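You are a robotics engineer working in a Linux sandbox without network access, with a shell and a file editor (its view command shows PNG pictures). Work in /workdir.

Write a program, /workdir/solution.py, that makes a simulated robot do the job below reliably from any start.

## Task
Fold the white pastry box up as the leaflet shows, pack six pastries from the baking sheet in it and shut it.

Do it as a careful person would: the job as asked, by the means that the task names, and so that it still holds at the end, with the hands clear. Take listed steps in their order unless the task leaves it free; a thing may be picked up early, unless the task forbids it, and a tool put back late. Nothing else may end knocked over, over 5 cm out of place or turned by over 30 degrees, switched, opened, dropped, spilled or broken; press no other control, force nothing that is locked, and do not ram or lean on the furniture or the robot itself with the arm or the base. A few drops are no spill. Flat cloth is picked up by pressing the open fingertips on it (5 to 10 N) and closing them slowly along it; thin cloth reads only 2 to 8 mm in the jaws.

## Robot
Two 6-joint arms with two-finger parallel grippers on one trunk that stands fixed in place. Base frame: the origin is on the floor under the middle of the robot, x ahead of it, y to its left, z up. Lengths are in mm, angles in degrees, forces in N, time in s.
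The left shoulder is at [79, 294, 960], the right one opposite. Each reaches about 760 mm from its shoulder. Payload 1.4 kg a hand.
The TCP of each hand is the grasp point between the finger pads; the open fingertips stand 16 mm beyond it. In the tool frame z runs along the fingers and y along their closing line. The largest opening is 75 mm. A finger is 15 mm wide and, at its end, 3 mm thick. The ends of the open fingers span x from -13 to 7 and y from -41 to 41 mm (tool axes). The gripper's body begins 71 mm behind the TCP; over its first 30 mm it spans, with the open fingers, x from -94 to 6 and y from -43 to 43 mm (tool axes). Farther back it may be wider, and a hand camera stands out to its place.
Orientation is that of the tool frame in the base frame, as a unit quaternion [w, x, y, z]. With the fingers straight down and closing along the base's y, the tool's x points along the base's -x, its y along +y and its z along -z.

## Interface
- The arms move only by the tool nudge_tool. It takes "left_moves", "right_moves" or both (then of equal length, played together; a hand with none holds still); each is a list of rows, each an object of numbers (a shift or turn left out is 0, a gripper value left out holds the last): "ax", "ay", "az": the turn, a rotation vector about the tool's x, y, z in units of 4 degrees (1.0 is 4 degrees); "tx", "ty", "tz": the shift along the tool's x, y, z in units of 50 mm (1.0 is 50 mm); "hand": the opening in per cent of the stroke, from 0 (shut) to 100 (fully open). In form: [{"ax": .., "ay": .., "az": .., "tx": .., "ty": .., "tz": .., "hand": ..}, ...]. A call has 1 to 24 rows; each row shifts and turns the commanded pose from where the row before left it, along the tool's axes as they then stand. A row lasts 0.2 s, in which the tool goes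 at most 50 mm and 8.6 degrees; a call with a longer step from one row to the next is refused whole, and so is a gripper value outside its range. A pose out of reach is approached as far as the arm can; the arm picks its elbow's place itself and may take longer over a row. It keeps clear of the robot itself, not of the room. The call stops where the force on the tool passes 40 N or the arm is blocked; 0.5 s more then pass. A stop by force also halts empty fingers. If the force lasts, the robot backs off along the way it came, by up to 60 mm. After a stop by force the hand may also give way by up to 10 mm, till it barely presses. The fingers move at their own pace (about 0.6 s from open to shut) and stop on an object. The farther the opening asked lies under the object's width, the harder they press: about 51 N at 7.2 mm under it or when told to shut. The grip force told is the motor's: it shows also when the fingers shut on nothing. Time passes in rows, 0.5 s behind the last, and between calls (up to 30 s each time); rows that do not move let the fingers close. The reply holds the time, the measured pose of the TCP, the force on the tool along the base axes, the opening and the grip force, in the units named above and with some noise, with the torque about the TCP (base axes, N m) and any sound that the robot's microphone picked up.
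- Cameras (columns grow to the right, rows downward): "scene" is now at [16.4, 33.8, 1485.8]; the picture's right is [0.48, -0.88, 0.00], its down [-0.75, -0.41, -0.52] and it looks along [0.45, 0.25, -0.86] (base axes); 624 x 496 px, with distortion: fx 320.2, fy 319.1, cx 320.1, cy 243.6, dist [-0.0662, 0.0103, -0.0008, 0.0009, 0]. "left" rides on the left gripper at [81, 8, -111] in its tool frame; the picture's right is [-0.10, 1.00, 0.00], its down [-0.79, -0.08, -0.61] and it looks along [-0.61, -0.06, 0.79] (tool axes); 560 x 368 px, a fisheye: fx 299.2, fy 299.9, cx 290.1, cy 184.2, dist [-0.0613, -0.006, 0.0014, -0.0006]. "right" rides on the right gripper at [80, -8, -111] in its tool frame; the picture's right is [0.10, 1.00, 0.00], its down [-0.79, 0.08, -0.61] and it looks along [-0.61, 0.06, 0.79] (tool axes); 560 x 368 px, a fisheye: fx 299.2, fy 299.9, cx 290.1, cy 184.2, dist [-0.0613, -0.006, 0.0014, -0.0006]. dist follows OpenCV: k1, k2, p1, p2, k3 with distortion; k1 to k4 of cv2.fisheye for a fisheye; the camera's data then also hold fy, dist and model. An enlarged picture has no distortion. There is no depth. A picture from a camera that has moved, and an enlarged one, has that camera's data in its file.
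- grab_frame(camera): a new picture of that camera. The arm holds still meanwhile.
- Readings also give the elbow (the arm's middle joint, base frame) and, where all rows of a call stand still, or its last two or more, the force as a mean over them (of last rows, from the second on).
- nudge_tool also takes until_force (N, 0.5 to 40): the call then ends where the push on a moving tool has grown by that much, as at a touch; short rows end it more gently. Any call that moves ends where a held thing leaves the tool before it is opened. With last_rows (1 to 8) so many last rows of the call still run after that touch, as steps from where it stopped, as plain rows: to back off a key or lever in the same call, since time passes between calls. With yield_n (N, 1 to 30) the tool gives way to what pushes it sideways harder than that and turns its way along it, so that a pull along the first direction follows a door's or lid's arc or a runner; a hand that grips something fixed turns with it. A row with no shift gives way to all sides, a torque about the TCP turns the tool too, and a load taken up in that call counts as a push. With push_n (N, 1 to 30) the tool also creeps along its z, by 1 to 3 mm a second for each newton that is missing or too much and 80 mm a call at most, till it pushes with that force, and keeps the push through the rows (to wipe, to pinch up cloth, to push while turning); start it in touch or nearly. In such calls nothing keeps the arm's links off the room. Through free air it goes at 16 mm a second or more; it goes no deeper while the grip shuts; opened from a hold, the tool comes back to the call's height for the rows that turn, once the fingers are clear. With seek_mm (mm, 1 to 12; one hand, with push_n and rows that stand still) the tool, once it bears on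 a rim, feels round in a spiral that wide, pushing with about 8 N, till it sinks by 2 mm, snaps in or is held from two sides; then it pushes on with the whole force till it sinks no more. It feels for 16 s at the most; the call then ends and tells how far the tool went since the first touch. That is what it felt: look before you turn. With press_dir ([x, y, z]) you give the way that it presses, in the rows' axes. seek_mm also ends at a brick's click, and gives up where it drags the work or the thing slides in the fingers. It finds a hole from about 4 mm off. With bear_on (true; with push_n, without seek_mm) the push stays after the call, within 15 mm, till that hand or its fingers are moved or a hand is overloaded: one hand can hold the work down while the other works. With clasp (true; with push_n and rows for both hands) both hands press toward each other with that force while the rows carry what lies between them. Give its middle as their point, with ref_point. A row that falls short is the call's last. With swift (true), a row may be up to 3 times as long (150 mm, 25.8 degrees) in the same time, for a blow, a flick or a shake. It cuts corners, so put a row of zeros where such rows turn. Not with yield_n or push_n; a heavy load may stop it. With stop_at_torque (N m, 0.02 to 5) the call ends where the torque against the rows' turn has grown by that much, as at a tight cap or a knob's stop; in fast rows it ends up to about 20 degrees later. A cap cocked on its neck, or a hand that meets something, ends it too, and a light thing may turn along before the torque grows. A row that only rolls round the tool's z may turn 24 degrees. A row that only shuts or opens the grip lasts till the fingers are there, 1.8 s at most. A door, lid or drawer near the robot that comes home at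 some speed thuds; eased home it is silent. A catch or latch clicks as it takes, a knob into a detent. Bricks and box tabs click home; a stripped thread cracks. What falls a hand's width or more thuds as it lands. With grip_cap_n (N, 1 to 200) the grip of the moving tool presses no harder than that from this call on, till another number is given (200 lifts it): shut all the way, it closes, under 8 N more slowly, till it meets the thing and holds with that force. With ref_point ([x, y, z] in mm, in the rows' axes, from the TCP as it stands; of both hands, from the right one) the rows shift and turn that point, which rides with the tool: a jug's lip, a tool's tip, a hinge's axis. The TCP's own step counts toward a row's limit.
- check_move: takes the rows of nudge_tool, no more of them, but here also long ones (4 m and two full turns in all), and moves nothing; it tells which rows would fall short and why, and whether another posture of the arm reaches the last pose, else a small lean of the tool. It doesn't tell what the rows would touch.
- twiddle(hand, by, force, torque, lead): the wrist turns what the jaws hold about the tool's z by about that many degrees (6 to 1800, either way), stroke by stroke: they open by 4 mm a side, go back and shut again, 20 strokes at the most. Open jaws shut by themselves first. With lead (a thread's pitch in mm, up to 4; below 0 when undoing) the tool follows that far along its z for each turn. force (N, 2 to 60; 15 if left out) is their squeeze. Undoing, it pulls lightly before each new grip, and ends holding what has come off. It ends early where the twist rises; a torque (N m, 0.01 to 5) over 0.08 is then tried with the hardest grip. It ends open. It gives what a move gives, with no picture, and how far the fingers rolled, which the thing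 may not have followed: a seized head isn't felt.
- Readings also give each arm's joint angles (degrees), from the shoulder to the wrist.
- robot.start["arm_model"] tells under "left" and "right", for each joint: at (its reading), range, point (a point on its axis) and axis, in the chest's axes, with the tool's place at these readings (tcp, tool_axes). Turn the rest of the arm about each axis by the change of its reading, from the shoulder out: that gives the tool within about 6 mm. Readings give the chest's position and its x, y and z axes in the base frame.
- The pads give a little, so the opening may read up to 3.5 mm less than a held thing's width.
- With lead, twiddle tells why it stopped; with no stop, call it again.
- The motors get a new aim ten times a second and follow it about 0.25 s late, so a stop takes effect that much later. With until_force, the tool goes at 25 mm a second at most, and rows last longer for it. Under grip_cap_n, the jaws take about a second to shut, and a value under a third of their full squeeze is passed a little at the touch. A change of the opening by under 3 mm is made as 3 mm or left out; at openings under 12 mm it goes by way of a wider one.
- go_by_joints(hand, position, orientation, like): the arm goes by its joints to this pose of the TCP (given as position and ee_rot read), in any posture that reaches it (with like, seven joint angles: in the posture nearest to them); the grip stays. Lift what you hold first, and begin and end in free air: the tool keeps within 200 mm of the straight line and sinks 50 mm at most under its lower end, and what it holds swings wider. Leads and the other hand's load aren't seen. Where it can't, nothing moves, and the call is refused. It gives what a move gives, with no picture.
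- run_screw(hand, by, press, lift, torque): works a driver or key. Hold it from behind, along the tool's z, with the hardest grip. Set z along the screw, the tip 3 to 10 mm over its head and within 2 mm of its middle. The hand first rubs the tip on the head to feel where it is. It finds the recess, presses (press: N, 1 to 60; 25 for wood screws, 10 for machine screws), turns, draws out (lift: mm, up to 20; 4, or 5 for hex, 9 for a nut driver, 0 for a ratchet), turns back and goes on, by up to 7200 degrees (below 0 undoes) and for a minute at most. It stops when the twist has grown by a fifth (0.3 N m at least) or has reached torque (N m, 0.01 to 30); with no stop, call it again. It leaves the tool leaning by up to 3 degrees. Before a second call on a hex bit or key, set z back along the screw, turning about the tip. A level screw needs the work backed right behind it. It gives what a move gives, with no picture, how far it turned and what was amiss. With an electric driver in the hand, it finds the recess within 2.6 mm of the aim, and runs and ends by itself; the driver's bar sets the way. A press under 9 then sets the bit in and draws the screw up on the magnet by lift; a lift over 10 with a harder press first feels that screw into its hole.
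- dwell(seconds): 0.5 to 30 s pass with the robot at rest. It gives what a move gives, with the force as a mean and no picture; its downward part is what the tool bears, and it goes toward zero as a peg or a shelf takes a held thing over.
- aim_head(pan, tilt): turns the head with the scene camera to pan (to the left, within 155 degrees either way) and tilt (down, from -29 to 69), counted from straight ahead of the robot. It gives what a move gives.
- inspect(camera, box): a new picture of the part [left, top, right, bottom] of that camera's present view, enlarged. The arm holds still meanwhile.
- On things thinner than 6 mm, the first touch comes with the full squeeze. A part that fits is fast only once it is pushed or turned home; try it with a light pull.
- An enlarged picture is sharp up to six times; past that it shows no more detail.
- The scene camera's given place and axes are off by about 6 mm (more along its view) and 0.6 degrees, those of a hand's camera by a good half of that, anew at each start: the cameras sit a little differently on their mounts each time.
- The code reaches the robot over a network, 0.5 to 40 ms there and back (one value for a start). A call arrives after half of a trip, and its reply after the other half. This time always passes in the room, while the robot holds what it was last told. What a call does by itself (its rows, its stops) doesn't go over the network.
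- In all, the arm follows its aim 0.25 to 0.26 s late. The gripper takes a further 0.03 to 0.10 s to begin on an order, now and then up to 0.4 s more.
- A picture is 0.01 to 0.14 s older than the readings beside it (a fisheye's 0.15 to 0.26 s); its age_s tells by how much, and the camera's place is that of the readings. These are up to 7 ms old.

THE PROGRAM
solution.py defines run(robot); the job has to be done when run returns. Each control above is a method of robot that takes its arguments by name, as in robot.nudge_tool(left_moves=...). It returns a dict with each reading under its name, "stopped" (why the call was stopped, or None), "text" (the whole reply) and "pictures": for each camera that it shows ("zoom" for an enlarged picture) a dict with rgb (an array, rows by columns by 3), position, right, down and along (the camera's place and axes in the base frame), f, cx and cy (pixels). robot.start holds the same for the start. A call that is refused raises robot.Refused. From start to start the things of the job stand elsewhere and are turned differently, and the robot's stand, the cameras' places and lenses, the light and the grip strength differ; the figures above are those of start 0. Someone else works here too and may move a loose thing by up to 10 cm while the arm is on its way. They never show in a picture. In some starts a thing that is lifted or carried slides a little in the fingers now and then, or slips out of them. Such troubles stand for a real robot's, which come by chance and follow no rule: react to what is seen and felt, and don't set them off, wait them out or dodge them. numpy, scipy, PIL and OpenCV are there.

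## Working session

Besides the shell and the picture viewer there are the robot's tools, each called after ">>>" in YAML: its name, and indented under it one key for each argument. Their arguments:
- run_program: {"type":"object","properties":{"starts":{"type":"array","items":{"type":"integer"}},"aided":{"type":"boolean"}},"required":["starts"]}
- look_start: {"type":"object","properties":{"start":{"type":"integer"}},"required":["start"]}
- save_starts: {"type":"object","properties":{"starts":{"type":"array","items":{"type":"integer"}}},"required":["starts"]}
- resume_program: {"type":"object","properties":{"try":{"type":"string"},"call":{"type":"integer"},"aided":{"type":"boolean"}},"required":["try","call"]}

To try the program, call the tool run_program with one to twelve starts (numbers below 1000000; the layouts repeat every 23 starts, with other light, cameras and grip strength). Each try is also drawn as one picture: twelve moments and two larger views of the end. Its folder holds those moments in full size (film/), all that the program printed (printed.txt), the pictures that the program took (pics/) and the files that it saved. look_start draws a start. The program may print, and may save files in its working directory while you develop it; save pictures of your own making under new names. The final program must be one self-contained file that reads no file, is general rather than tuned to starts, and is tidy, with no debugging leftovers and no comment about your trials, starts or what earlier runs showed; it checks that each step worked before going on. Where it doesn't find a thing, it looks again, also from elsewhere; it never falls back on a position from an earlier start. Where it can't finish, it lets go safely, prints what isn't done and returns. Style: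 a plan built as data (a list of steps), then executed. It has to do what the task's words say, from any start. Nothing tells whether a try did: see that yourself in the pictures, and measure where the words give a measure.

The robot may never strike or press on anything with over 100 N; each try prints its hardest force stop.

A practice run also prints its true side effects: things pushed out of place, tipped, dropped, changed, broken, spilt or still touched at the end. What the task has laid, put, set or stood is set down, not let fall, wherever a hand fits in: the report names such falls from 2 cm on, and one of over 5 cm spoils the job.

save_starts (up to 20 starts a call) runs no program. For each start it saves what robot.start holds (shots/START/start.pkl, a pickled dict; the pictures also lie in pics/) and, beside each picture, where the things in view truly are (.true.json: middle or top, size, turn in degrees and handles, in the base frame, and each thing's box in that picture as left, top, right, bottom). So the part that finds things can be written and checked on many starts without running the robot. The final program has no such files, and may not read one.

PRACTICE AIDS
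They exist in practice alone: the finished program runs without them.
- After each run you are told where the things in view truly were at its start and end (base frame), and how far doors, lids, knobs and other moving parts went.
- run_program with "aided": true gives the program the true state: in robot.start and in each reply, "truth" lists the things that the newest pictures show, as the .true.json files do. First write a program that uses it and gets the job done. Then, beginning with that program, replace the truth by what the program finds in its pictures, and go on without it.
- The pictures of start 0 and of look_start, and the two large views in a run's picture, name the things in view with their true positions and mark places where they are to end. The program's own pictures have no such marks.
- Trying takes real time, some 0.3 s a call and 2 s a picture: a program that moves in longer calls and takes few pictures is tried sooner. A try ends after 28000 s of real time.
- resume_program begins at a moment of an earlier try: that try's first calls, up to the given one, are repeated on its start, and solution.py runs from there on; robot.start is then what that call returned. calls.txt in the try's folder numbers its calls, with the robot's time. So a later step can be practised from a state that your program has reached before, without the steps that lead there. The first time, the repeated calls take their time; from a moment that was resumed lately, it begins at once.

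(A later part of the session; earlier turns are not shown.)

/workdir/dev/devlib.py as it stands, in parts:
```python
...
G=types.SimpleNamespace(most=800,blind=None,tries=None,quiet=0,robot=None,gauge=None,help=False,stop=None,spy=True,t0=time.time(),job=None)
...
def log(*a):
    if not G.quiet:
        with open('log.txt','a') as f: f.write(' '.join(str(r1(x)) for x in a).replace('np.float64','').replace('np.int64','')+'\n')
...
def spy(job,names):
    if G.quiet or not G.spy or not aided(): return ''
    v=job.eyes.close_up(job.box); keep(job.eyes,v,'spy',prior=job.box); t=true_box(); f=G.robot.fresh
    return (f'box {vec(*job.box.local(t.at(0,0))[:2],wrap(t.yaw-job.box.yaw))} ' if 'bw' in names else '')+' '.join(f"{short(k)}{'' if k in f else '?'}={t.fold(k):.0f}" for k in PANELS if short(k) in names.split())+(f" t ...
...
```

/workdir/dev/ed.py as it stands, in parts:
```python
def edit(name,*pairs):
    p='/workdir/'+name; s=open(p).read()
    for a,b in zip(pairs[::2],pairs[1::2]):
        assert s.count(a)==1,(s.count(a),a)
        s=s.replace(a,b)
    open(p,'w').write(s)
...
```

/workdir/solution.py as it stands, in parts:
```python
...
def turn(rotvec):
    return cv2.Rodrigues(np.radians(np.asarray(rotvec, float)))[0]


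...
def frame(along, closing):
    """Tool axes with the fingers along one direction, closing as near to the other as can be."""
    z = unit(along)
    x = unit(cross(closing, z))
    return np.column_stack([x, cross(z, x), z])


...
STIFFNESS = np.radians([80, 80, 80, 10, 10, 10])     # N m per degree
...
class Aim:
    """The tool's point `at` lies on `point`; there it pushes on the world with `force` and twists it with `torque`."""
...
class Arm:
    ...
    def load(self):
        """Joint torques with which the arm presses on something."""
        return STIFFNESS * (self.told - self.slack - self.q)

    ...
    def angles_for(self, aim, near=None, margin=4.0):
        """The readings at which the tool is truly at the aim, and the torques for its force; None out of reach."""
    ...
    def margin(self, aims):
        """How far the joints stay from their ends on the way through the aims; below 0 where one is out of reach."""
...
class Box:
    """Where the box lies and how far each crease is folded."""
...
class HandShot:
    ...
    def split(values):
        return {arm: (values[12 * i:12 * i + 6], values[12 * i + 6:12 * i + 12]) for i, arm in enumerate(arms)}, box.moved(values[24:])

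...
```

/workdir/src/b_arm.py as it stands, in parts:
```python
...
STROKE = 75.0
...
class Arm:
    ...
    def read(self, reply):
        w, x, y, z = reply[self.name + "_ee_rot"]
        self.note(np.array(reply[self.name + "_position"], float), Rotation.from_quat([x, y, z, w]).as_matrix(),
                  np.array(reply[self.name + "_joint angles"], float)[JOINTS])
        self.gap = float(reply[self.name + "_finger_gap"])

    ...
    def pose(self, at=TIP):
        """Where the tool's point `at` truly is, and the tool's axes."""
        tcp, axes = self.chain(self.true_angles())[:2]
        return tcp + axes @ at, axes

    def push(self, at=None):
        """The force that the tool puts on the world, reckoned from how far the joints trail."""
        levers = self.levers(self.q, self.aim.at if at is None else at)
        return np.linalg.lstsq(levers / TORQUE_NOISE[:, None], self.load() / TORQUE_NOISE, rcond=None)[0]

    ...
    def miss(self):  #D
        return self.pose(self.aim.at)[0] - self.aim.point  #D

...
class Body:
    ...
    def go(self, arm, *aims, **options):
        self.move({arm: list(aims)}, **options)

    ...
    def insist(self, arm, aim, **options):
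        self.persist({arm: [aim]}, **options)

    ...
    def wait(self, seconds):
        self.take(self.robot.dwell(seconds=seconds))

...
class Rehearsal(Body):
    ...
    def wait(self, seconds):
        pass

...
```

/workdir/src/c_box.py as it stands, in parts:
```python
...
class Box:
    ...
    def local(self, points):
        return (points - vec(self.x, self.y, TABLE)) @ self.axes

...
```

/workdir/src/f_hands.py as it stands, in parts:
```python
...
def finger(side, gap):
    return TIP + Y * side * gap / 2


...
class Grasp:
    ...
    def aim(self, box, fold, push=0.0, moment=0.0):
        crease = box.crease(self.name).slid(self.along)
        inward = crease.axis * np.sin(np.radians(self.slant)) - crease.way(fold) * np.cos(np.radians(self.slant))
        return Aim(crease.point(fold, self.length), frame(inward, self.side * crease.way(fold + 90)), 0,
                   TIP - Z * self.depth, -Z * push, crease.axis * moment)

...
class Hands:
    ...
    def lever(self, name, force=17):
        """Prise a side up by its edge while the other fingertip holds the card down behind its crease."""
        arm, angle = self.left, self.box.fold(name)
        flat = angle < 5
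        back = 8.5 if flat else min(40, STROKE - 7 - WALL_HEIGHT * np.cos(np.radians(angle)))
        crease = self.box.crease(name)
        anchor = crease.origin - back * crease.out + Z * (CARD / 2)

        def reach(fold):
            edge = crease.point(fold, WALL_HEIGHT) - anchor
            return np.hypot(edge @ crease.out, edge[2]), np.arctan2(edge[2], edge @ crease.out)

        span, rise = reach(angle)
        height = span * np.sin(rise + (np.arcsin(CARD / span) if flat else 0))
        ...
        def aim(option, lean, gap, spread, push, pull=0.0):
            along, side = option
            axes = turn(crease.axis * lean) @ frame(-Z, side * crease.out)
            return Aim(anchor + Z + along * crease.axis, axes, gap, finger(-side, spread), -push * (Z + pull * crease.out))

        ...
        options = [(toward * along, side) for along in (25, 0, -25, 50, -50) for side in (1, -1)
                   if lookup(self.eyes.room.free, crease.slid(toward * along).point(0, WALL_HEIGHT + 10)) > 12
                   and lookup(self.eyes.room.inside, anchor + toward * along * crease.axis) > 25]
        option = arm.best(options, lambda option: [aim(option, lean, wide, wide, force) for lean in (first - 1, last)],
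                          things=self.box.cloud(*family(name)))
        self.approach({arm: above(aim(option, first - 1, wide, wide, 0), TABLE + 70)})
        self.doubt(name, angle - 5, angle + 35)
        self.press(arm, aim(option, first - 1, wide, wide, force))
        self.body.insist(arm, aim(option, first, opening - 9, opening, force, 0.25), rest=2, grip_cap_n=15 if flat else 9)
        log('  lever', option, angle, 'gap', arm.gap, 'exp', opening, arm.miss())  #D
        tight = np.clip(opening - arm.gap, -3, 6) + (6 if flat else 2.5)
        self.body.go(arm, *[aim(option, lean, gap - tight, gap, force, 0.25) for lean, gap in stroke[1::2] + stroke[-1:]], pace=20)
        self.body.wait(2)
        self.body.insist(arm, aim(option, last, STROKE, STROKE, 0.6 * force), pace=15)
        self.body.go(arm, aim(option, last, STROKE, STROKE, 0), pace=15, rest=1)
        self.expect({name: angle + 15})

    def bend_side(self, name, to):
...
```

```bash
cd /workdir; for d in runs/069_start* runs/070_start* runs/066_start* runs/067_start*; do echo "--- $d"; awk '/^== /{n=$2} n>=1&&n<=3' $d/log.txt | grep -v "^==\|pose\|ASTRAY\|take\|pinch" | sed -E 's/ +/ /g; s/\| err.*//' | cut -c1-90 | head -24; done | head -220
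```

```text
--- runs/069_start1
 lever ((-25.0), -1) 0.0 gap 47.0 exp 51.6 [-2.7 0.2 0.4]
[61 101s] q323/334 [486.1 297.1 -12.8] ls=-0 
 lever ((-25.0), -1) -0.0 gap 45.0 exp 51.6 [-3.5 0.4 0.6]
[75 127s] q316/330 [486.4 296.8 -12.8] ls=10 
 dragged [5.9 0.3 1.8] [ -4.4 0.9 -10.2]
[86 142s] q315/330 [456.3 305.9 -14.4] 
 lever ((50.0), -1) 10.4 gap 62.5 exp 68.0 [-0.9 -0.5 0.2]
[99 166s] q313/329 [460.5 304.7 -14.4] ls=31 
[112 187s] q299/310 [399. 278.1 -90.9] ls=49 
 lever ((25.0), -1) 0.0 gap 52.0 exp 51.6 [-1.6 -0.4 0.6]
[125 207s] q281/292 [399.5 279.4 -91. ] rs=15 
 lever ((25.0), -1) 15.4 gap 66.0 exp 68.0 [0.7 2.3 0.4]
[138 228s] q283/290 [400.4 282.9 -91.2] rs=40 
--- runs/069_start11
 dragged [ 6.2 -4.4 1.8] [ -3.1 3.5 -10. ]
[60 97s] q277/313 [465.6 252.8 152.3] 
 lever ((-25.0), -1) 0.0 gap 48.4 exp 51.6 [-3.7 -1.6 0.8]
[74 124s] q275/309 [464.9 253.7 152.5] rs=6 
 lever ((-0.0), -1) 5.9 gap 63.2 exp 68.0 [-2.1 -2.1 0.7]
[88 151s] q277/310 [467.9 251.5 152.5] rs=30 
[102 178s] q240/260 [401. 304.2 -93.5] rs=49 
 lever ((-25.0), 1) 0.0 gap 55.6 exp 51.6 [-2.1 1.8 1. ]
[115 196s] q210/220 [401.5 302.1 -93.3] ls=7 
 lever ((-25.0), 1) 6.7 gap 70.2 exp 68.0 [-0.6 0.5 1.1]
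[128 214s] q221/231 [401.8 299.8 -93.1] ls=36 
--- runs/069_start3
 dragged [ 5.1 -5.2 2. ] [ -2. 4.8 -10.2]
[60 95s] q357/363 [449.9 260. 23.6] 
 lever ((-50.0), -1) 0.0 gap 49.6 exp 51.6 [-4.3 1.7 1.3]
[73 117s] q356/363 [449.2 259.5 23.5] ls=14 
 lever ((50.0), 1) 14.3 gap 63.6 exp 68.0 [-3.1 2.2 -0.1]
 reset left False [-0.2 0.4 -0.3 0.4 -0.2 -0.4]
[88 141s] q339/361 [456.8 262.9 23.2] ls=30 
[101 165s] q306/321 [396. 263.4 -56.7] ls=48 
[114 184s] q309/310 [404.5 275.3 -91.1] ls=52 
 lever ((25.0), -1) 0.0 gap 51.7 exp 51.6 [-0.7 -2.3 1.9]
[127 204s] q292/292 [404.7 275.6 -91.1] rs=15 
 lever ((25.0), -1) 15.5 gap 70.5 exp 68.0 [-0.8 1.1 1.4]
[140 224s] q287/289 [405.2 277.4 -91.2] rs=40 
--- runs/069_start4
 lever ((25.0), -1) 0.0 gap 51.6 exp 51.6 [-3.2 -0.6 -0.5]
[63 98s] q300/313 [ 386.7 287.7 -103.3] rs=13 
 lever ((25.0), -1) 12.6 gap 67.3 exp 68.0 [-3.4 0.8 -0.4]
[76 119s] q299/312 [ 388.1 291. -103.5] rs=34 
 lever ((-25.0), 1) 0.0 gap 50.5 exp 51.6 [-0.3 1.6 -0.6]
[89 138s] q282/284 [ 388.4 289.3 -103.5] ls=13 
 lever ((-25.0), 1) 12.9 gap 67.0 exp 68.0 [ 0.2 -0.8 -1.2]
[102 156s] q282/284 [ 388.3 289. -103.5] ls=41 
--- runs/070_start18
 dragged [ 4.2 -6.4 1.6] [ -1.6 4.7 -10. ]
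[57 89s] q354/363 [446.6 264. 18.6] 
 lever ((50.0), 1) 0.0 gap 49.0 exp 51.6 [-3.5 1.9 -0. ]
[69 108s] q354/363 [447.4 263.9 18.4] ls=12 
 lever ((25.0), 1) 12.3 gap 66.2 exp 68.0 [-1.1 1.8 0. ]
[82 130s] q327/360 [447.4 263.8 18.3] ls=37 
[94 151s] q309/310 [399.9 274.2 -90.9] ls=51 
 lever ((25.0), -1) 0.0 gap 51.5 exp 51.6 [-0.8 -1.5 0.6]
[106 170s] q291/292 [400.6 275.8 -91. ] rs=16 
 lever ((25.0), -1) 15.6 gap 68.6 exp 68.0 [-0.7 0.9 0.5]
[118 189s] q287/290 [400.4 275.6 -90.9] rs=42 
--- runs/070_start19
SHORT ["left hand out of reach, approached as far as the arm can: row 9 (row 9: the arm wo
 lever ((25.0), -1) 0.0 gap 48.4 exp 51.6 [-2.7 -2. 0.2]
[59 91s] q323/328 [405.7 210.7 -25.8] ls=2 
 lever ((25.0), -1) 1.6 gap 44.9 exp 51.5 [0.2 3.4 1.8]
[72 116s] q333/348 [424.9 202.6 -24.3] ls=1 
 lever ((25.0), -1) 1.0 gap 44.7 exp 51.6 [-3.1 -1.8 1.1]
[85 140s] q332/348 [443.2 196.6 -23.3] ls=2 
 lever ((25.0), -1) 2.3 gap 44.7 exp 51.5 [-4.3 -1.6 1.2]
[100 168s] q323/339 [476. 176. -27.4] ls=2 
 dragged [-1.4 8.8 2.4] [ -1.9 2.5 -10.8]
[110 184s] q330/342 [443.8 232.3 -30.9] 
 lever ((-25.0), -1) 2.1 gap 45.2 exp 51.5 [-0.1 -1.2 1.1]
[124 212s] q339/358 [478.4 212.7 -30.6] ls=1 
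 lever ((-25.0), -1) 1.4 gap 42.6 exp 51.5 [-3.2 -1.8 1.3]
[138 242s] q326/339 [507.1 197.4 -30.6] ls=2 
 dragged [0.9 5.4 2.2] [ -3.3 1.8 -10.8]
[148 258s] q320/338 [453.1 238.6 -34.8] 
 lever ((-50.0), -1) 1.8 gap 46.1 exp 51.5 [-5.1 -0.5 0.9]
[161 284s] q320/338 [464.4 234.9 -33.6] ls=3 
 lever ((-50.0), -1) 2.6 gap 44.7 exp 51.5 [-3.3 -0.6 1.2]
[174 309s] q328/347 [496.9 216.9 -35.5] ls=8 
 lever ((-50.0), -1) 7.8 gap 60.3 exp 68.0 [-1.9 -0.2 1.2]
[187 336s] q334/360 [508.8 211.4 -33.7] ls=9 
 dragged [-7.1 5.1 2.5] [ -3.6 -0. -11.6]
--- runs/070_start6
 lever ((50.0), 1) 0.0 gap 47.8 exp 51.6 [-3.3 -1.6 0.8]
[58 88s] q310/326 [423.2 278.1 -33.5] ls=12 
 dragged [-7.6 4.8 0.4] [ 2.9 -4.4 -10.7]
[68 103s] q310/328 [434.4 259.3 -32.6] 
 lever ((-50.0), -1) 12.4 gap 63.1 exp 68.0 [-3.9 -1.7 -0.3]
[81 128s] q302/320 [437.6 258.6 -32.1] ls=32 
[93 148s] q266/268 [398.6 276.1 -91.5] ls=49 
 lever ((25.0), -1) 0.0 gap 51.3 exp 51.6 [-2.2 -1.4 -0.4]
[105 167s] q246/250 [399.1 277.6 -91.5] rs=14 
 lever ((25.0), -1) 14.3 gap 67.0 exp 68.0 [-1.6 0.9 -0.3]
[117 186s] q247/248 [399.6 279. -91.6] rs=39 
--- runs/070_start7
 dragged [-15. -6.1 -0.6] [ 4. 3.2 -10.9]
[57 86s] q320/339 [405.4 249.4 -5.9] 
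 lever ((-50.0), 1) 0.0 gap 44.5 exp 51.6 [-3.4 1.8 -1.2]
[69 105s] q308/330 [406. 249.5 -5.9] ls=10 
 dragged [ 4.5 -5.3 0.3] [-1.8 4.7 -9.2]
[79 121s] q310/328 [399.7 318.7 -7.2] 
 lever ((50.0), -1) 10.0 gap 64.1 exp 68.0 [-1.6 -0.5 -0.6]
 reset left False [-0.1 0.2 -0.1 0.4 -0.1 0. ]
[93 145s] q305/321 [409.2 317.1 -7.2] ls=29 
[105 167s] q304/310 [398.8 276.7 -92.1] ls=51 
 lever ((25.0), -1) 0.0 gap 52.6 exp 51.6 [-1.1 -0.4 -0.5]
[117 186s] q287/292 [399.4 278. -92.2] rs=14 
 lever ((25.0), -1) 14.2 gap 68.6 exp 68.0 [-1.1 1. -0.4]
[129 205s] q286/290 [400. 280. -92.3] rs=39 
--- runs/066_start20
--- runs/067_start20
```

```bash
cd /workdir; mkdir -p old/src5; cp src/* old/src5/; cat dev/mkr; cat dev/ed.py; python3 - <<'E'
exec(open('/workdir/dev/ed.py').read())
edit('src/f_hands.py',
"""        self.body.insist(arm, aim(option, first, opening - 9, opening, force, 0.25), rest=2, grip_cap_n=15 if flat else 9)
        log('  lever', option, angle, 'gap', arm.gap, 'exp', opening, arm.miss())  #D
""","""        tell = lambda what: log('    ', what, 'gap', arm.gap, 'anchor', self.box.local(arm.pose(finger(-option[1], arm.gap))[0]), 'outer', self.box.local(arm.pose(finger(option[1], arm.gap))[0]), 'F', arm.push() @ self.box.axes, spy(self, 'bw ls rs'))  #D
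        tell('pressed')  #D
        self.body.insist(arm, aim(option, first, opening - 9, opening, force, 0.25), rest=2, grip_cap_n=15 if flat else 9)
        log('  lever', option, angle, 'gap', arm.gap, 'exp', opening, arm.miss())  #D
        tell('closed')  #D
""",
"""        self.body.wait(2)
        self.body.insist(arm, aim(option, last, STROKE, STROKE, 0.6 * force), pace=15)
""","""        self.body.wait(2)
        tell('stroke')  #D
        self.body.insist(arm, aim(option, last, STROKE, STROKE, 0.6 * force), pace=15)
        tell('opened')  #D
""")
E
dev/mkr 070_19 1 'G.help=False; G.most=1300; G.stop=2; G.tries=3'
```

```text
#!/bin/bash
# mkr RUN_START step 'settings' -> development build that resumes from a checkpoint
cd /workdir; d=runs/${1%_*}_start${1#*_}
dev/mk "G.help=False; G.most=1500; $3
_run=run
def run(robot): _run(robot,'/workdir/$d/ck_$2.pkl')"; grep "^== $2 " $d/log.txt
def edit(name,*pairs):
    p='/workdir/'+name; s=open(p).read()
    for a,b in zip(pairs[::2],pairs[1::2]):
        assert s.count(a)==1,(s.count(a),a)
        s=s.replace(a,b)
    open(p,'w').write(s)
def between(name,a,b,new):
    p='/workdir/'+name; s=open(p).read(); i=s.index(a); j=s.index(b,i+1) if b else len(s)
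    open(p,'w').write(s[:i]+new+s[j:])
built
== 1 prise a side up (call 46)
```

>>> resume_program:
  try: "070_start19"
  call: 46
  aided: true

```text
start 19: the program ran to its end; ended at 146 s after 53 calls; force stops 0; side effects: none; picture: runs/071_start19/film.png
truly, at the start (base frame, mm): white pastry box middle [400.0, 205.0, 741.0], turned -28.0 degrees; pastry middle [442.0, -367.0, 753.0], turned 158.0 degrees; white pastry box inside top [401.0, 206.0, 743.0], turned -28.0 degrees; pastry middle [338.0, -251.0, 753.0], turned 85.0 degrees; pastry middle [500.0, -315.0, 753.0], turned 16.0 degrees; pastry middle [396.0, -199.0, 753.0], turned -8.0 degrees; pastry middle [448.0, -257.0, 753.0], turned 108.0 degrees; pastry middle [390.0, -309.0, 753.0], turned -14.0 degrees; white pastry box inner wall middle [331.0, 74.0, 741.0], turned to 0.0 degrees (shut 90.0, open 0.0); white pastry box wall top middle [343.0, 96.0, 741.0], turned to -0.0 degrees (shut 90.0, open 0.0); baking sheet middle [419.0, -283.0, 744.0], turned 132.0 degrees; white pastry box front wall middle [354.0, 118.0, 741.0], turned to -0.0 degrees (shut 90.0, open 0.0); white pastry box left front ear middle [245.0, 173.0, 741.0], turned to -0.0 degrees (shut 90.0, open 0.0); white pastry box right front ear middle [462.0, 59.0, 741.0], turned to -0.0 degrees (shut 90.0, open 0.0); white pastry box left side middle [291.0, 262.0, 741.0], turned to 0.0 degrees (shut 90.0, open 0.0); white pastry box right side middle [509.0, 147.0, 741.0], turned to 0.0 degrees (shut 90.0, open 0.0)
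truly, at the end (base frame, mm): white pastry box middle [444.0, 187.0, 742.0], turned -25.0 degrees; pastry middle [442.0, -367.0, 753.0], turned 158.0 degrees; white pastry box inside top [445.0, 189.0, 743.0], turned -25.0 degrees; pastry middle [338.0, -251.0, 753.0], turned 85.0 degrees; pastry middle [500.0, -315.0, 753.0], turned 16.0 degrees; pastry middle [396.0, -199.0, 753.0], turned -8.0 degrees; pastry middle [448.0, -257.0, 753.0], turned 108.0 degrees; pastry middle [390.0, -309.0, 753.0], turned -14.0 degrees; white pastry box left lid wing middle [423.0, 411.0, 742.0], turned to 0.0 degrees (shut 90.0, open 0.0); white pastry box left back ear middle [374.0, 328.0, 743.0], turned to 0.1 degrees (shut 90.0, open 0.0); white pastry box lid middle [525.0, 360.0, 741.0], turned to -0.0 degrees (shut 90.0, open 0.0); white pastry box lid flap middle [562.0, 441.0, 741.0], turned to 0.0 degrees (shut 90.0, open 0.0); baking sheet middle [419.0, -283.0, 744.0], turned 132.0 degrees; white pastry box left side middle [332.0, 239.0, 743.0], turned to 4.1 degrees (shut 90.0, open 0.0); white pastry box back wall middle [485.0, 276.0, 742.0], turned to 0.0 degrees (shut 90.0, open 0.0); red t-shirt middle [661.0, 608.0, 778.0], its own corners (two of the hem, then the upper outer ends) [[661.0, 534.0, 741.0], [647.0, 607.0, 741.0], [754.0, 661.0, 741.0], [576.0, 558.0, 741.0]], the middle of its top edge [670.0, 686.0, 747.0], 19% lying open
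truly, parts that move: white pastry box inner wall turns from 90 (shut) to 0 (open) degrees: 0 at the start, 0 to 0 on the way, -0 at the end; white pastry box wall top turns from 90 (shut) to 0 (open) degrees: -0 at the start, -0 to -0 on the way, -0 at the end; white pastry box front wall turns from 90 (shut) to 0 (open) degrees: -0 at the start, -0 to 0.1 on the way, 0 at the end; white pastry box left front ear turns from 90 (shut) to 0 (open) degrees: -0 at the start, -0 to 0.1 on the way, 0.1 at the end; white pastry box right front ear turns from 90 (shut) to 0 (open) degrees: -0 at the start, -0 to -0 on the way, -0 at the end; white pastry box left side turns from 90 (shut) to 0 (open) degrees: 0 at the start, 0 to 4.5 on the way, 4.1 at the end; white pastry box right side turns from 90 (shut) to 0 (open) degrees: 0 at the start, 0 to 0 on the way, 0 at the end; white pastry box left lid wing turns from 90 (shut) to 0 (open) degrees: 0 at the start, 0 to 0 on the way, 0 at the end
Not done: prise a side up
```

```bash
cd /workdir; W=220 dev/lg 071_19 0 2
```

```text
== 1 prise a side up (call 46)
 pose [397. 213.1 -26.2] here margin 15.0 of 1
SHORT ["left hand out of reach, approached as far as the arm can: row 9 (row 9: the arm would meet the robot's body; short by 5.0 mm and 1.0 degrees)"]
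 pressed gap 60.3 anchor [-99.2 22.7 3.5] outer [-159.4 23.4 0.6] F [ 0.9 1. -20.7] box [-0.1 -0.1 -0.1] rs?=0 ls=-0 bw=-0
 lever ((25.0), -1) 0.0 gap 48.1 exp 51.6 [-2.7 -1.7 0.2]
 closed gap 48.1 anchor [-96.5 22.3 3.9] outer [-144.5 22.3 2. ] F [ 5. 0.5 -20.1] box [0.1 0.1 0.1] rs?=0 ls=1 bw=0
 stroke gap 38.9 anchor [-88.7 23.1 5.9] outer [-122.7 23.2 24.8] F [ 3.9 0.8 -17.9] box [10.4 1.8 0.6] rs?=0 ls=3 bw=0
 opened gap 74.2 anchor [-88.3 25. 6.5] outer [-153.1 24.4 42.6] F [ -0.8 0.5 -11.6] box [10.4 1.8 0.6] rs?=0 ls=3 bw=0
[63 91s] q324/328 [407.3 210.4 -25.5] ls=2 | err [0.2 0.1 0.1] 
 pose [407.3 210.4 -25.5] here margin 15.0 of 1
 pressed gap 59.2 anchor [-86.6 2.2 8.4] outer [-145.5 3.3 3.2] F [ 0.9 0.8 -21.3] box [-0.1 -0.4 -0.1] rs?=0 ls=-0 bw=0
 lever ((-0.0), -1) 2.5 gap 44.7 exp 51.5 [1.1 2.9 2.2]
 closed gap 44.7 anchor [-96.6 3.2 5.9] outer [-141.3 3.8 4.6] F [ 5.8 0.7 -20.6] box [ 1.5 -0.3 0.1] rs?=0 ls=-0 bw=-0
 stroke gap 37.1 anchor [-87. 1. 6.3] outer [-119.6 1.2 24. ] F [ 3.9 0.4 -17.6] box [13.6 1.4 1.3] rs?=0 ls=2 bw=0
 opened gap 74.5 anchor [-86.2 2.4 6.3] outer [-151.3 1.8 42.6] F [ -0.6 0.2 -11.4] box [13.6 1.4 1.3] rs?=0 ls=2 bw=0
[81 118s] q333/348 [420.4 206.2 -24. ] ls=2 | err [0.2 0.5 0.2] 
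 pose [420.4 206.2 -24. ] here margin 15.0 of 1
 pressed gap 59.2 anchor [-89.6 0.5 6.1] outer [-148.6 1.8 1.2] F [ 0.2 0.4 -18.9] box [ 0. -0.4 -0.2] rs?=0 ls=3 bw=-0
 lever ((-0.0), -1) 2.0 gap 47.6 exp 51.5 [-0.3 0. 0.6]
 closed gap 47.6 anchor [-95.2 -0.1 4.4] outer [-142.8 0.3 2.4] F [ 5.1 0.2 -19.2] box [ 1.9 -0.7 0.4] rs?=0 ls=4 bw=0
 stroke gap 39.1 anchor [-77.2 -0.1 6.4] outer [-112.1 0.3 24.1] F [ 3.4 0.8 -18.7] box [22.9 -0.6 0.4] rs?=0 ls=4 bw=0
 opened gap 74.8 anchor [-76.6 0.7 6.7] outer [-143.3 0.6 40.6] F [ -1.4 0.7 -12.1] box [22.8 -0.3 0.5] rs?=0 ls=4 bw=0
[99 146s] q321/339 [441.3 196.6 -23.5] ls=3 | err [-0. 0.1 -0.2] 
NOT DONE prise a side up
end 146s real 180s
```

```bash
cd /workdir; python3 - <<'E'
exec(open('/workdir/dev/ed.py').read())
edit('src/f_hands.py',
"""        self.body.go(arm, *[aim(option, lean, gap - tight, gap, force, 0.25) for lean, gap in stroke[1::2] + stroke[-1:]], pace=20)
""","""        for lean, gap in stroke[1:]:  #D
            self.body.insist(arm, aim(option, lean, gap - tight, gap, force, 0.25), pace=20); tell(f'{lean:.0f} {gap:.1f} {gap - tight:.1f} g{self.body.reply["left_gripper_force"]}')  #D
        self.body.go(arm, *[aim(option, lean, gap - tight, gap, force, 0.25) for lean, gap in stroke[-1:]], pace=20)
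""")
E
dev/mkr 070_19 1 'G.help=False; G.most=1300; G.stop=2; G.tries=2'
```

```text
built
== 1 prise a side up (call 46)
```

>>> resume_program:
  try: "070_start19"
  call: 46
  aided: true

```text
start 19: the program ran to its end; ended at 126 s after 66 calls; force stops 0; side effects: none; picture: runs/072_start19/film.png
truly, at the start (base frame, mm): white pastry box middle [400.0, 205.0, 741.0], turned -28.0 degrees; pastry middle [442.0, -367.0, 753.0], turned 158.0 degrees; white pastry box inside top [401.0, 206.0, 743.0], turned -28.0 degrees; pastry middle [338.0, -251.0, 753.0], turned 85.0 degrees; pastry middle [500.0, -315.0, 753.0], turned 16.0 degrees; pastry middle [396.0, -199.0, 753.0], turned -8.0 degrees; pastry middle [448.0, -257.0, 753.0], turned 108.0 degrees; pastry middle [390.0, -309.0, 753.0], turned -14.0 degrees; white pastry box inner wall middle [331.0, 74.0, 741.0], turned to 0.0 degrees (shut 90.0, open 0.0); white pastry box wall top middle [343.0, 96.0, 741.0], turned to -0.0 degrees (shut 90.0, open 0.0); baking sheet middle [419.0, -283.0, 744.0], turned 132.0 degrees; white pastry box front wall middle [354.0, 118.0, 741.0], turned to -0.0 degrees (shut 90.0, open 0.0); white pastry box left front ear middle [245.0, 173.0, 741.0], turned to -0.0 degrees (shut 90.0, open 0.0); white pastry box right front ear middle [462.0, 59.0, 741.0], turned to -0.0 degrees (shut 90.0, open 0.0); white pastry box left side middle [291.0, 262.0, 741.0], turned to 0.0 degrees (shut 90.0, open 0.0); white pastry box right side middle [509.0, 147.0, 741.0], turned to 0.0 degrees (shut 90.0, open 0.0)
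truly, at the end (base frame, mm): white pastry box middle [423.0, 196.0, 742.0], turned -27.0 degrees; pastry middle [442.0, -367.0, 753.0], turned 158.0 degrees; white pastry box inside top [423.0, 197.0, 743.0], turned -27.0 degrees; pastry middle [338.0, -251.0, 753.0], turned 85.0 degrees; pastry middle [500.0, -315.0, 753.0], turned 16.0 degrees; pastry middle [396.0, -199.0, 753.0], turned -8.0 degrees; pastry middle [448.0, -257.0, 753.0], turned 108.0 degrees; pastry middle [390.0, -309.0, 753.0], turned -14.0 degrees; white pastry box left lid wing middle [409.0, 420.0, 742.0], turned to 0.0 degrees (shut 90.0, open 0.0); white pastry box left back ear middle [357.0, 338.0, 742.0], turned to 0.0 degrees (shut 90.0, open 0.0); white pastry box lid middle [509.0, 366.0, 742.0], turned to -0.0 degrees (shut 90.0, open 0.0); white pastry box lid flap middle [549.0, 445.0, 741.0], turned to 0.0 degrees (shut 90.0, open 0.0); white pastry box left side middle [313.0, 251.0, 742.0], turned to 0.1 degrees (shut 90.0, open 0.0); baking sheet middle [419.0, -283.0, 744.0], turned 132.0 degrees; white pastry box back wall middle [467.0, 283.0, 742.0], turned to 0.0 degrees (shut 90.0, open 0.0); red t-shirt middle [661.0, 608.0, 778.0], its own corners (two of the hem, then the upper outer ends) [[661.0, 534.0, 741.0], [647.0, 607.0, 741.0], [754.0, 661.0, 741.0], [576.0, 558.0, 741.0]], the middle of its top edge [670.0, 686.0, 747.0], 19% lying open
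truly, parts that move: white pastry box inner wall turns from 90 (shut) to 0 (open) degrees: 0 at the start, 0 to 0 on the way, 0 at the end; white pastry box wall top turns from 90 (shut) to 0 (open) degrees: -0 at the start, -0 to -0 on the way, -0 at the end; white pastry box front wall turns from 90 (shut) to 0 (open) degrees: -0 at the start, -0 to -0 on the way, 0 at the end; white pastry box left front ear turns from 90 (shut) to 0 (open) degrees: -0 at the start, -0 to -0 on the way, 0 at the end; white pastry box right front ear turns from 90 (shut) to 0 (open) degrees: -0 at the start, -0 to -0 on the way, -0 at the end; white pastry box left side turns from 90 (shut) to 0 (open) degrees: 0 at the start, 0 to 9.1 on the way, 0.1 at the end; white pastry box right side turns from 90 (shut) to 0 (open) degrees: 0 at the start, 0 to 0 on the way, 0 at the end; white pastry box left lid wing turns from 90 (shut) to 0 (open) degrees: 0 at the start, 0 to 0 on the way, 0 at the end
Not done: prise a side up
```

```bash
cd /workdir; W=220 dev/lg 072_19 0 2 | sed 's/rs?=0//; s/bw=-*0//'
```

```text
== 1 prise a side up (call 46)
 pose [397. 213.1 -26.2] here margin 15.0 of 1
SHORT ["left hand out of reach, approached as far as the arm can: row 9 (row 9: the arm would meet the robot's body; short by 5.0 mm and 1.0 degrees)"]
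 pressed gap 60.3 anchor [-99. 22.5 3.5] outer [-159.2 23.3 0.5] F [ 0.8 1.1 -20.7] box [-0.1 -0.1 -0.1]  ls=0 
 lever ((25.0), -1) 0.0 gap 47.8 exp 51.6 [-3.9 -1.2 0.2]
 closed gap 47.8 anchor [-97.8 22.2 3.9] outer [-145.6 22.4 2.4] F [ 5.4 0.7 -21. ] box [-0.5 -0.2 0. ]  ls=0 
 1 51.5 41.7 g13.7 gap 47.6 anchor [-98.2 22.3 4. ] outer [-145.7 22.5 5.4] F [ 4.6 0.5 -19. ] box [-0.5 -0.2 0. ]  ls=4 
 5 51.3 41.5 g12.6 gap 47.6 anchor [-98. 22.3 4.2] outer [-145.3 22.4 9.2] F [ 4.6 0.5 -18.6] box [-0.5 -0.2 0. ]  ls=9 
 9 51.1 41.3 g0.1 gap 41.2 anchor [-94.9 22.3 4.8] outer [-135.5 22.5 11.5] F [ 4.5 0.6 -18. ] box [2.6 0.3 0. ]  ls=0 
 14 50.8 41.0 g0.1 gap 40.9 anchor [-95. 22.1 4.7] outer [-134.9 22.3 13.8] F [ 4.1 0.3 -17.2] box [ 2.7 -0. -0.1]  ls=0 
 18 50.4 40.6 g0.1 gap 40.9 anchor [-95.1 22.2 5. ] outer [-134.2 22.4 17.1] F [ 4.1 0.5 -17.1] box [ 2.9 0.1 -0.1]  ls=0 
 22 50.0 40.2 g0.0 gap 40.6 anchor [-94.8 21.8 5.6] outer [-132.6 21.9 20.5] F [ 4.2 0.6 -17.6] box [ 2.9 0.1 -0.1]  ls=0 
 26 49.6 39.8 g0.0 gap 40.9 anchor [-92. 22. 6.] outer [-128.9 21.9 23.4] F [ 4.1 0.9 -17.7] box [5.7 0.9 0.3]  ls=0 
 31 49.1 39.3 g0.2 gap 40.6 anchor [-91.3 22.2 5.9] outer [-126.7 22.1 25.9] F [ 3.9 0.8 -17.7] box [6.3 1. 0.6]  ls=0 
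 stroke gap 40.6 anchor [-91. 22.2 6. ] outer [-126.4 22.2 26. ] F [ 3.9 0.8 -17.8] box [6.8 0.3 0.3]  ls=0 
 opened gap 74.2 anchor [-89.9 23.9 6.4] outer [-154.4 23.5 43. ] F [ -0.6 0.7 -11.5] box [7. 0.5 0.3]  ls=0 
[79 96s] q325/328 [403.5 210.9 -25.9] ls=1 | err [-0.1 0.5 -0.1] 
 pose [403.5 210.9 -25.9] here margin 15.0 of 1
 pressed gap 59.2 anchor [-91.6 24.1 5.4] outer [-150.7 25.3 1.3] F [ 0.6 0.8 -20.4] box [ 0.2 -0.5 -0. ]  ls=0 
 lever ((25.0), -1) 0.6 gap 46.7 exp 51.6 [-1. 0.3 0.7]
 closed gap 46.7 anchor [-96.5 24.9 4.4] outer [-143.1 25.3 2.5] F [ 5.1 0.5 -19.4] box [1.7 0.1 0.3]  ls=0 
 1 51.4 40.6 g10.0 gap 46.4 anchor [-96.7 24.8 4.1] outer [-143.1 25.1 5.3] F [ 4.4 0.2 -17.8] box [1.7 0.1 0.3]  ls=4 
 5 51.2 40.4 g8.9 gap 46.4 anchor [-97. 24.9 4.6] outer [-143.1 25.2 9.1] F [ 4.5 0.3 -17.7] box [1.7 0.1 0.3]  ls=9 
 9 51.0 40.1 g0.0 gap 39.1 anchor [-94.2 24.6 4.5] outer [-132.9 25. 10.2] F [ 4. 0.1 -16.3] box [7.2 0.4 0.3]  ls=0 
 14 50.7 39.8 g0.1 gap 39.1 anchor [-94.3 24.6 4.8] outer [-132.4 25. 13.4] F [ 4.1 0.2 -16.5] box [7.3 0.2 0.3]  ls=0 
 18 50.4 39.5 g0.0 gap 39.1 anchor [-94. 24.5 5.2] outer [-131.5 24.8 16.4] F [ 4.1 0.4 -16.4] box [7.3 0.2 0.3]  ls=0 
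 22 50.0 39.1 g0.1 gap 38.9 anchor [-92. 24.8 5.5] outer [-128.4 25. 19.3] F [ 4.2 0.4 -16.8] box [9.3 0.6 0.3]  ls=0 
 26 49.5 38.7 g0.0 gap 38.9 anchor [-89.7 24.6 5.7] outer [-125.1 24.7 21.8] F [ 3.9 0.4 -17.2] box [11.7 0.9 0.5]  ls=0 
 31 49.1 38.2 g0.0 gap 38.9 anchor [-84.2 24.8 6.2] outer [-118.6 24.9 24.4] F [ 3.5 0.8 -18. ] box [16.9 1.2 0.3]  ls=0 
 stroke gap 38.9 anchor [-83.1 24.9 6.2] outer [-117.5 25.1 24.3] F [ 3.5 0.8 -18.2] box [17.2 1.2 0.5]  ls=0 
 opened gap 74.8 anchor [-82.8 26.4 6.5] outer [-148.6 25.9 42.1] F [ -1. 0.6 -11.9] box [17.4 1.3 0.5]  ls=0 
[112 126s] q333/348 [419.8 204.7 -25.3] ls=1 | err [0. 0. 0.] 
NOT DONE prise a side up
end 126s real 115s
```

```bash
cd /workdir; cat > /tmp/t1.py <<'E'
import sys,os,pickle
os.makedirs('/tmp/dry1',exist_ok=True); os.chdir('/tmp/dry1')
exec(open('/workdir/solution.py').read().split('# ---- launch')[0])
job,*_=pickle.load(open('/workdir/runs/070_start19/ck_1.pkl','rb'))
arm=job.left
for box,name in ((job.box,'left side'),(Box(400,280,-92),'left side'),(Box(400,280,-92),'right side'),(Box(440,280,-10),'left side'),(Box(440,280,20),'left side')):
  crease=box.crease(name); anchor=crease.origin-8.5*crease.out+Z*1.4
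  for along,side in product((-25,25),(1,-1)):
    out=[]
    for lean in (-4,12,24,34):
      for force in (17,24):
        axes=turn(crease.axis*lean)@frame(-Z,side*crease.out)
        a=Aim(anchor+Z+along*crease.axis,axes,60,finger(-side,51),-force*(Z+.25*crease.out))
        f=arm.angles_for(a,None,0)
        out.append('  -  ' if f is None else f'{np.abs(f[1]/STIFFNESS).max():4.1f}/{arm.margin([a]):3.0f}')
    print(round(box.yaw),name,along,side,*out)
E
python3 /tmp/t1.py
```

```text
-26 left side -25 1  3.7/ 29  5.3/ 29  9.9/ 12 14.0/ -4 14.5/ -6 20.5/-30 18.0/-20 25.4/-50
-26 left side -25 -1  4.3/ 24  6.1/ 24  9.0/ 16 12.7/  1 13.8/ -3 19.5/-26 17.4/-18 24.6/-46
-26 left side 25 1  4.0/ 35  5.7/ 29 10.0/ 12 14.1/ -4 14.4/ -6 20.4/-29 17.8/-19 25.2/-49
-26 left side 25 -1  4.4/ 15  6.2/ 14  8.0/ 16 11.3/  7 12.9/  0 18.3/-21 16.6/-14 23.4/-42
-92 left side -25 1  3.9/ 36  5.6/ 30  6.4/ 26  9.0/ 16  9.6/ 14 13.5/ -2 11.9/  4 16.8/-15
-92 left side -25 -1   -     -     -     -     -     -     -     -  
-92 left side 25 1  4.5/ 34  6.4/ 27  6.3/ 27  9.0/ 16  9.5/ 14 13.5/ -2 11.9/  4 16.8/-15
-92 left side 25 -1   -     -     -     -     -     -     -     -  
-92 right side -25 1   -     -     -     -     -     -     -     -  
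-92 right side -25 -1  4.6/ 34  6.5/ 26  6.5/ 26  9.1/ 16  9.6/ 13 13.6/ -2 12.1/  4 17.0/-16
-92 right side 25 1   -     -     -     -     -     -     -     -  
-92 right side 25 -1  4.0/ 36  5.7/ 29  6.5/ 26  9.2/ 15  9.7/ 13 13.7/ -3 12.1/  4 17.0/-16
-10 left side -25 1  4.0/ 35  5.7/ 29  9.7/ 13 13.7/ -3 14.4/ -6 20.4/-29 17.9/-20 25.3/-49
-10 left side -25 -1  4.3/ 33  6.0/ 28  9.3/ 15 13.1/ -1 14.1/ -4 19.9/-28 17.7/-19 24.9/-48
-10 left side 25 1  3.7/ 37  5.2/ 31  9.9/ 12 14.0/ -4 14.5/ -6 20.5/-30 18.0/-20 25.4/-50
-10 left side 25 -1  4.4/ 22  6.2/ 22  8.6/ 18 12.1/  4 13.5/ -2 19.0/-24 17.1/-16 24.1/-44
20 left side -25 1   -     -     -     -   11.2/  3 15.7/-11 14.8/ -7 21.0/-32
20 left side -25 -1  4.4/ 34  6.2/ 27  9.7/ 13 13.7/ -3 13.9/ -4 19.6/-26 17.2/-17 24.3/-45
20 left side 25 1  4.3/  6  6.1/  5  7.4/  8 10.5/  8 12.4/  3 17.4/-18 16.0/-12 22.6/-38
20 left side 25 -1  4.2/ 35  5.9/ 28  9.9/ 12 14.0/ -4 14.3/ -5 20.2/-29 17.7/-19 25.0/-48
```

```bash
cd /workdir; python3 - <<'E'
exec(open('/workdir/dev/ed.py').read())
edit('src/f_hands.py',
"""        flat = angle < 5
""","""        flat = angle < 5
        force, cap, dip, pull = G.lever  #D
""",
"aim(option, first, opening - 9, opening, force, 0.25), rest=2, grip_cap_n=15 if flat else 9)","aim(option, first - dip, opening - 9, opening, force, pull), rest=2, grip_cap_n=cap if flat else 9)",
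"self.body.insist(arm, aim(option, lean, gap - tight, gap, force, 0.25), pace=20); tell","self.body.insist(arm, aim(option, lean, gap - tight, gap, force, pull), pace=20); tell",
"self.body.go(arm, *[aim(option, lean, gap - tight, gap, force, 0.25) for lean, gap in stroke[-1:]], pace=20)","self.body.go(arm, *[aim(option, lean, gap - tight, gap, force, pull) for lean, gap in stroke[-1:]], pace=20)")
E
dev/mkr 070_19 1 'G.stop=2; G.tries=1; G.lever=(17,22,0,0.25)'
```

```text
built
== 1 prise a side up (call 46)
```

>>> resume_program:
  try: "070_start19"
  call: 46
  aided: true

```text
start 19: the program ran to its end; ended at 96 s after 33 calls; force stops 0; side effects: none; picture: runs/073_start19/film.png
truly, at the start (base frame, mm): white pastry box middle [400.0, 205.0, 741.0], turned -28.0 degrees; pastry middle [442.0, -367.0, 753.0], turned 158.0 degrees; white pastry box inside top [401.0, 206.0, 743.0], turned -28.0 degrees; pastry middle [338.0, -251.0, 753.0], turned 85.0 degrees; pastry middle [500.0, -315.0, 753.0], turned 16.0 degrees; pastry middle [396.0, -199.0, 753.0], turned -8.0 degrees; pastry middle [448.0, -257.0, 753.0], turned 108.0 degrees; pastry middle [390.0, -309.0, 753.0], turned -14.0 degrees; white pastry box inner wall middle [331.0, 74.0, 741.0], turned to 0.0 degrees (shut 90.0, open 0.0); white pastry box wall top middle [343.0, 96.0, 741.0], turned to -0.0 degrees (shut 90.0, open 0.0); baking sheet middle [419.0, -283.0, 744.0], turned 132.0 degrees; white pastry box front wall middle [354.0, 118.0, 741.0], turned to -0.0 degrees (shut 90.0, open 0.0); white pastry box left front ear middle [245.0, 173.0, 741.0], turned to -0.0 degrees (shut 90.0, open 0.0); white pastry box right front ear middle [462.0,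 59.0, 741.0], turned to -0.0 degrees (shut 90.0, open 0.0); white pastry box left side middle [291.0, 262.0, 741.0], turned to 0.0 degrees (shut 90.0, open 0.0); white pastry box right side middle [509.0, 147.0, 741.0], turned to 0.0 degrees (shut 90.0, open 0.0)
truly, at the end (base frame, mm): white pastry box middle [411.0, 200.0, 742.0], turned -27.0 degrees; pastry middle [442.0, -367.0, 753.0], turned 158.0 degrees; white pastry box inside top [412.0, 202.0, 743.0], turned -27.0 degrees; pastry middle [338.0, -251.0, 753.0], turned 85.0 degrees; pastry middle [500.0, -315.0, 753.0], turned 16.0 degrees; pastry middle [396.0, -199.0, 753.0], turned -8.0 degrees; pastry middle [448.0, -257.0, 753.0], turned 108.0 degrees; pastry middle [390.0, -309.0, 753.0], turned -14.0 degrees; white pastry box left lid wing middle [400.0, 425.0, 742.0], turned to 0.0 degrees (shut 90.0, open 0.0); white pastry box left back ear middle [347.0, 344.0, 742.0], turned to 0.0 degrees (shut 90.0, open 0.0); white pastry box lid middle [499.0, 370.0, 742.0], turned to -0.0 degrees (shut 90.0, open 0.0); white pastry box lid flap middle [540.0, 449.0, 742.0], turned to 0.0 degrees (shut 90.0, open 0.0); white pastry box left side middle [302.0, 257.0, 742.0], turned to 1.0 degrees (shut 90.0, open 0.0); white pastry box back wall middle [457.0, 288.0, 742.0], turned to 0.0 degrees (shut 90.0, open 0.0); baking sheet middle [419.0, -283.0, 744.0], turned 132.0 degrees; white pastry box left front ear middle [256.0, 168.0, 742.0], turned to 0.0 degrees (shut 90.0, open 0.0)
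truly, parts that move: white pastry box inner wall turns from 90 (shut) to 0 (open) degrees: 0 at the start, 0 to 0 on the way, 0 at the end; white pastry box wall top turns from 90 (shut) to 0 (open) degrees: -0 at the start, -0 to -0 on the way, -0 at the end; white pastry box front wall turns from 90 (shut) to 0 (open) degrees: -0 at the start, -0 to -0 on the way, 0 at the end; white pastry box left front ear turns from 90 (shut) to 0 (open) degrees: -0 at the start, -0 to -0 on the way, 0 at the end; white pastry box right front ear turns from 90 (shut) to 0 (open) degrees: -0 at the start, -0 to -0 on the way, -0 at the end; white pastry box left side turns from 90 (shut) to 0 (open) degrees: 0 at the start, 0 to 5.2 on the way, 1 at the end; white pastry box right side turns from 90 (shut) to 0 (open) degrees: 0 at the start, 0 to 0 on the way, 0 at the end; white pastry box left lid wing turns from 90 (shut) to 0 (open) degrees: 0 at the start, 0 to 0 on the way, 0 at the end
Not done: prise a side up
```

```bash
cd /workdir; W=220 dev/lg 073_19 0 2 | sed 's/rs?=0//; s/bw=-*0//'
```

```text
== 1 prise a side up (call 46)
 pose [397. 213.1 -26.2] here margin 15.0 of 1
SHORT ["left hand out of reach, approached as far as the arm can: row 9 (row 9: the arm would meet the robot's body; short by 5.0 mm and 1.0 degrees)"]
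 pressed gap 60.3 anchor [-98.9 22.9 3.5] outer [-159.1 23.5 0.7] F [ 0.9 1. -20.8] box [-0.1 -0.1 -0.1]  ls=0 
 lever ((25.0), -1) 0.0 gap 48.1 exp 51.6 [-4. -0.5 0.2]
 closed gap 48.1 anchor [-98.1 22.8 4. ] outer [-146.1 22.8 2.6] F [ 5.5 0.7 -21. ] box [-1.1 -0.4 -0.2]  ls=1 
 1 51.5 42.0 g12.7 gap 47.3 anchor [-99. 22.5 4.2] outer [-146.2 22.6 5.9] F [ 4.9 0.5 -19.7] box [ 0. -0.3 -0.2]  ls=5 
 5 51.3 41.8 g0.0 gap 41.8 anchor [-100. 22. 4.2] outer [-141.6 22.1 8.6] F [ 4.6 0.5 -18.5] box [ 1.8 -0.5 -0.1]  ls=1 
 9 51.1 41.6 g0.1 gap 41.5 anchor [-100.6 22.2 4.6] outer [-141.4 22.3 12. ] F [ 4.5 0.5 -17.9] box [ 1.8 -0.5 -0.1]  ls=1 
 14 50.8 41.3 g0.1 gap 41.5 anchor [-100.4 22. 4.7] outer [-140.7 22.2 14.7] F [ 4.4 0.4 -17.1] box [ 2. -0.4 -0.1]  ls=1 
 18 50.4 40.9 g0.1 gap 41.5 anchor [-97.1 22.2 5. ] outer [-136.7 22.3 17.5] F [ 4.3 0.5 -17. ] box [ 5.3 -0.1 -0.1]  ls=1 
 22 50.0 40.5 g0.0 gap 41.2 anchor [-94. 22.2 5.6] outer [-132.3 22.2 20.7] F [ 4.2 0.7 -17.6] box [7.8 0.7 0.4]  ls=1 
 26 49.6 40.1 g0.0 gap 41.2 anchor [-94. 22. 5.7] outer [-131. 22.1 23.7] F [ 4.3 0.8 -17.6] box [8.4 0.6 0.2]  ls=1 
 31 49.1 39.6 g0.2 gap 41.2 anchor [-90.2 22.5 5.9] outer [-126.1 22.5 26.2] F [ 4. 0.9 -17.9] box [12. 0.8 0.4]  ls=1 
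 stroke gap 41.2 anchor [-89.8 22.7 6. ] outer [-125.6 22.6 26.3] F [ 4. 0.9 -18.1] box [12. 0.8 0.4]  ls=1 
 opened gap 74.2 anchor [-88.7 24.2 6.4] outer [-153.4 24.1 42.7] F [ -0.7 0.7 -11.5] box [12.2 0.9 0.3]  ls=1 
[79 96s] q323/328 [408.2 208.9 -25.9] ls=1 | err [-0. 0.4 0.1] 
NOT DONE prise a side up
end 96s real 57s
```

```bash
cd /workdir; dev/mkr 070_19 1 'G.stop=2; G.tries=1; G.lever=(17,15,2,0.25)'
```

```text
built
== 1 prise a side up (call 46)
```

>>> resume_program:
  try: "070_start19"
  call: 46
  aided: true

```text
start 19: the program ran to its end; ended at 97 s after 33 calls; force stops 0; side effects: none; picture: runs/074_start19/film.png
truly, at the start (base frame, mm): white pastry box middle [400.0, 205.0, 741.0], turned -28.0 degrees; pastry middle [442.0, -367.0, 753.0], turned 158.0 degrees; white pastry box inside top [401.0, 206.0, 743.0], turned -28.0 degrees; pastry middle [338.0, -251.0, 753.0], turned 85.0 degrees; pastry middle [500.0, -315.0, 753.0], turned 16.0 degrees; pastry middle [396.0, -199.0, 753.0], turned -8.0 degrees; pastry middle [448.0, -257.0, 753.0], turned 108.0 degrees; pastry middle [390.0, -309.0, 753.0], turned -14.0 degrees; white pastry box inner wall middle [331.0, 74.0, 741.0], turned to 0.0 degrees (shut 90.0, open 0.0); white pastry box wall top middle [343.0, 96.0, 741.0], turned to -0.0 degrees (shut 90.0, open 0.0); baking sheet middle [419.0, -283.0, 744.0], turned 132.0 degrees; white pastry box front wall middle [354.0, 118.0, 741.0], turned to -0.0 degrees (shut 90.0, open 0.0); white pastry box left front ear middle [245.0, 173.0, 741.0], turned to -0.0 degrees (shut 90.0, open 0.0); white pastry box right front ear middle [462.0, 59.0, 741.0], turned to -0.0 degrees (shut 90.0, open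 0.0); white pastry box left side middle [291.0, 262.0, 741.0], turned to 0.0 degrees (shut 90.0, open 0.0); white pastry box right side middle [509.0, 147.0, 741.0], turned to 0.0 degrees (shut 90.0, open 0.0)
truly, at the end (base frame, mm): white pastry box middle [413.0, 201.0, 742.0], turned -27.0 degrees; pastry middle [442.0, -367.0, 753.0], turned 158.0 degrees; white pastry box inside top [413.0, 202.0, 743.0], turned -27.0 degrees; pastry middle [338.0, -251.0, 753.0], turned 85.0 degrees; pastry middle [500.0, -315.0, 753.0], turned 16.0 degrees; pastry middle [396.0, -199.0, 753.0], turned -8.0 degrees; pastry middle [448.0, -257.0, 753.0], turned 108.0 degrees; pastry middle [390.0, -309.0, 753.0], turned -14.0 degrees; white pastry box left lid wing middle [400.0, 425.0, 742.0], turned to 0.0 degrees (shut 90.0, open 0.0); white pastry box left back ear middle [347.0, 343.0, 742.0], turned to 0.0 degrees (shut 90.0, open 0.0); white pastry box lid middle [499.0, 371.0, 741.0], turned to -0.0 degrees (shut 90.0, open 0.0); white pastry box lid flap middle [539.0, 450.0, 741.0], turned to 0.0 degrees (shut 90.0, open 0.0); white pastry box left side middle [303.0, 257.0, 742.0], turned to 0.1 degrees (shut 90.0, open 0.0); white pastry box back wall middle [457.0, 288.0, 742.0], turned to -0.0 degrees (shut 90.0, open 0.0); baking sheet middle [419.0, -283.0, 744.0], turned 132.0 degrees; white pastry box left front ear middle [257.0, 167.0, 742.0], turned to 0.1 degrees (shut 90.0, open 0.0)
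truly, parts that move: white pastry box inner wall turns from 90 (shut) to 0 (open) degrees: 0 at the start, 0 to 0 on the way, 0 at the end; white pastry box wall top turns from 90 (shut) to 0 (open) degrees: -0 at the start, -0 to -0 on the way, -0 at the end; white pastry box front wall turns from 90 (shut) to 0 (open) degrees: -0 at the start, -0 to 0.1 on the way, 0.1 at the end; white pastry box left front ear turns from 90 (shut) to 0 (open) degrees: -0 at the start, -0 to 0.1 on the way, 0.1 at the end; white pastry box right front ear turns from 90 (shut) to 0 (open) degrees: -0 at the start, -0 to -0 on the way, -0 at the end; white pastry box left side turns from 90 (shut) to 0 (open) degrees: 0 at the start, 0 to 11.5 on the way, 0.1 at the end; white pastry box right side turns from 90 (shut) to 0 (open) degrees: 0 at the start, 0 to 0 on the way, 0 at the end; white pastry box left lid wing turns from 90 (shut) to 0 (open) degrees: 0 at the start, 0 to 0 on the way, 0 at the end
Not done: prise a side up
```

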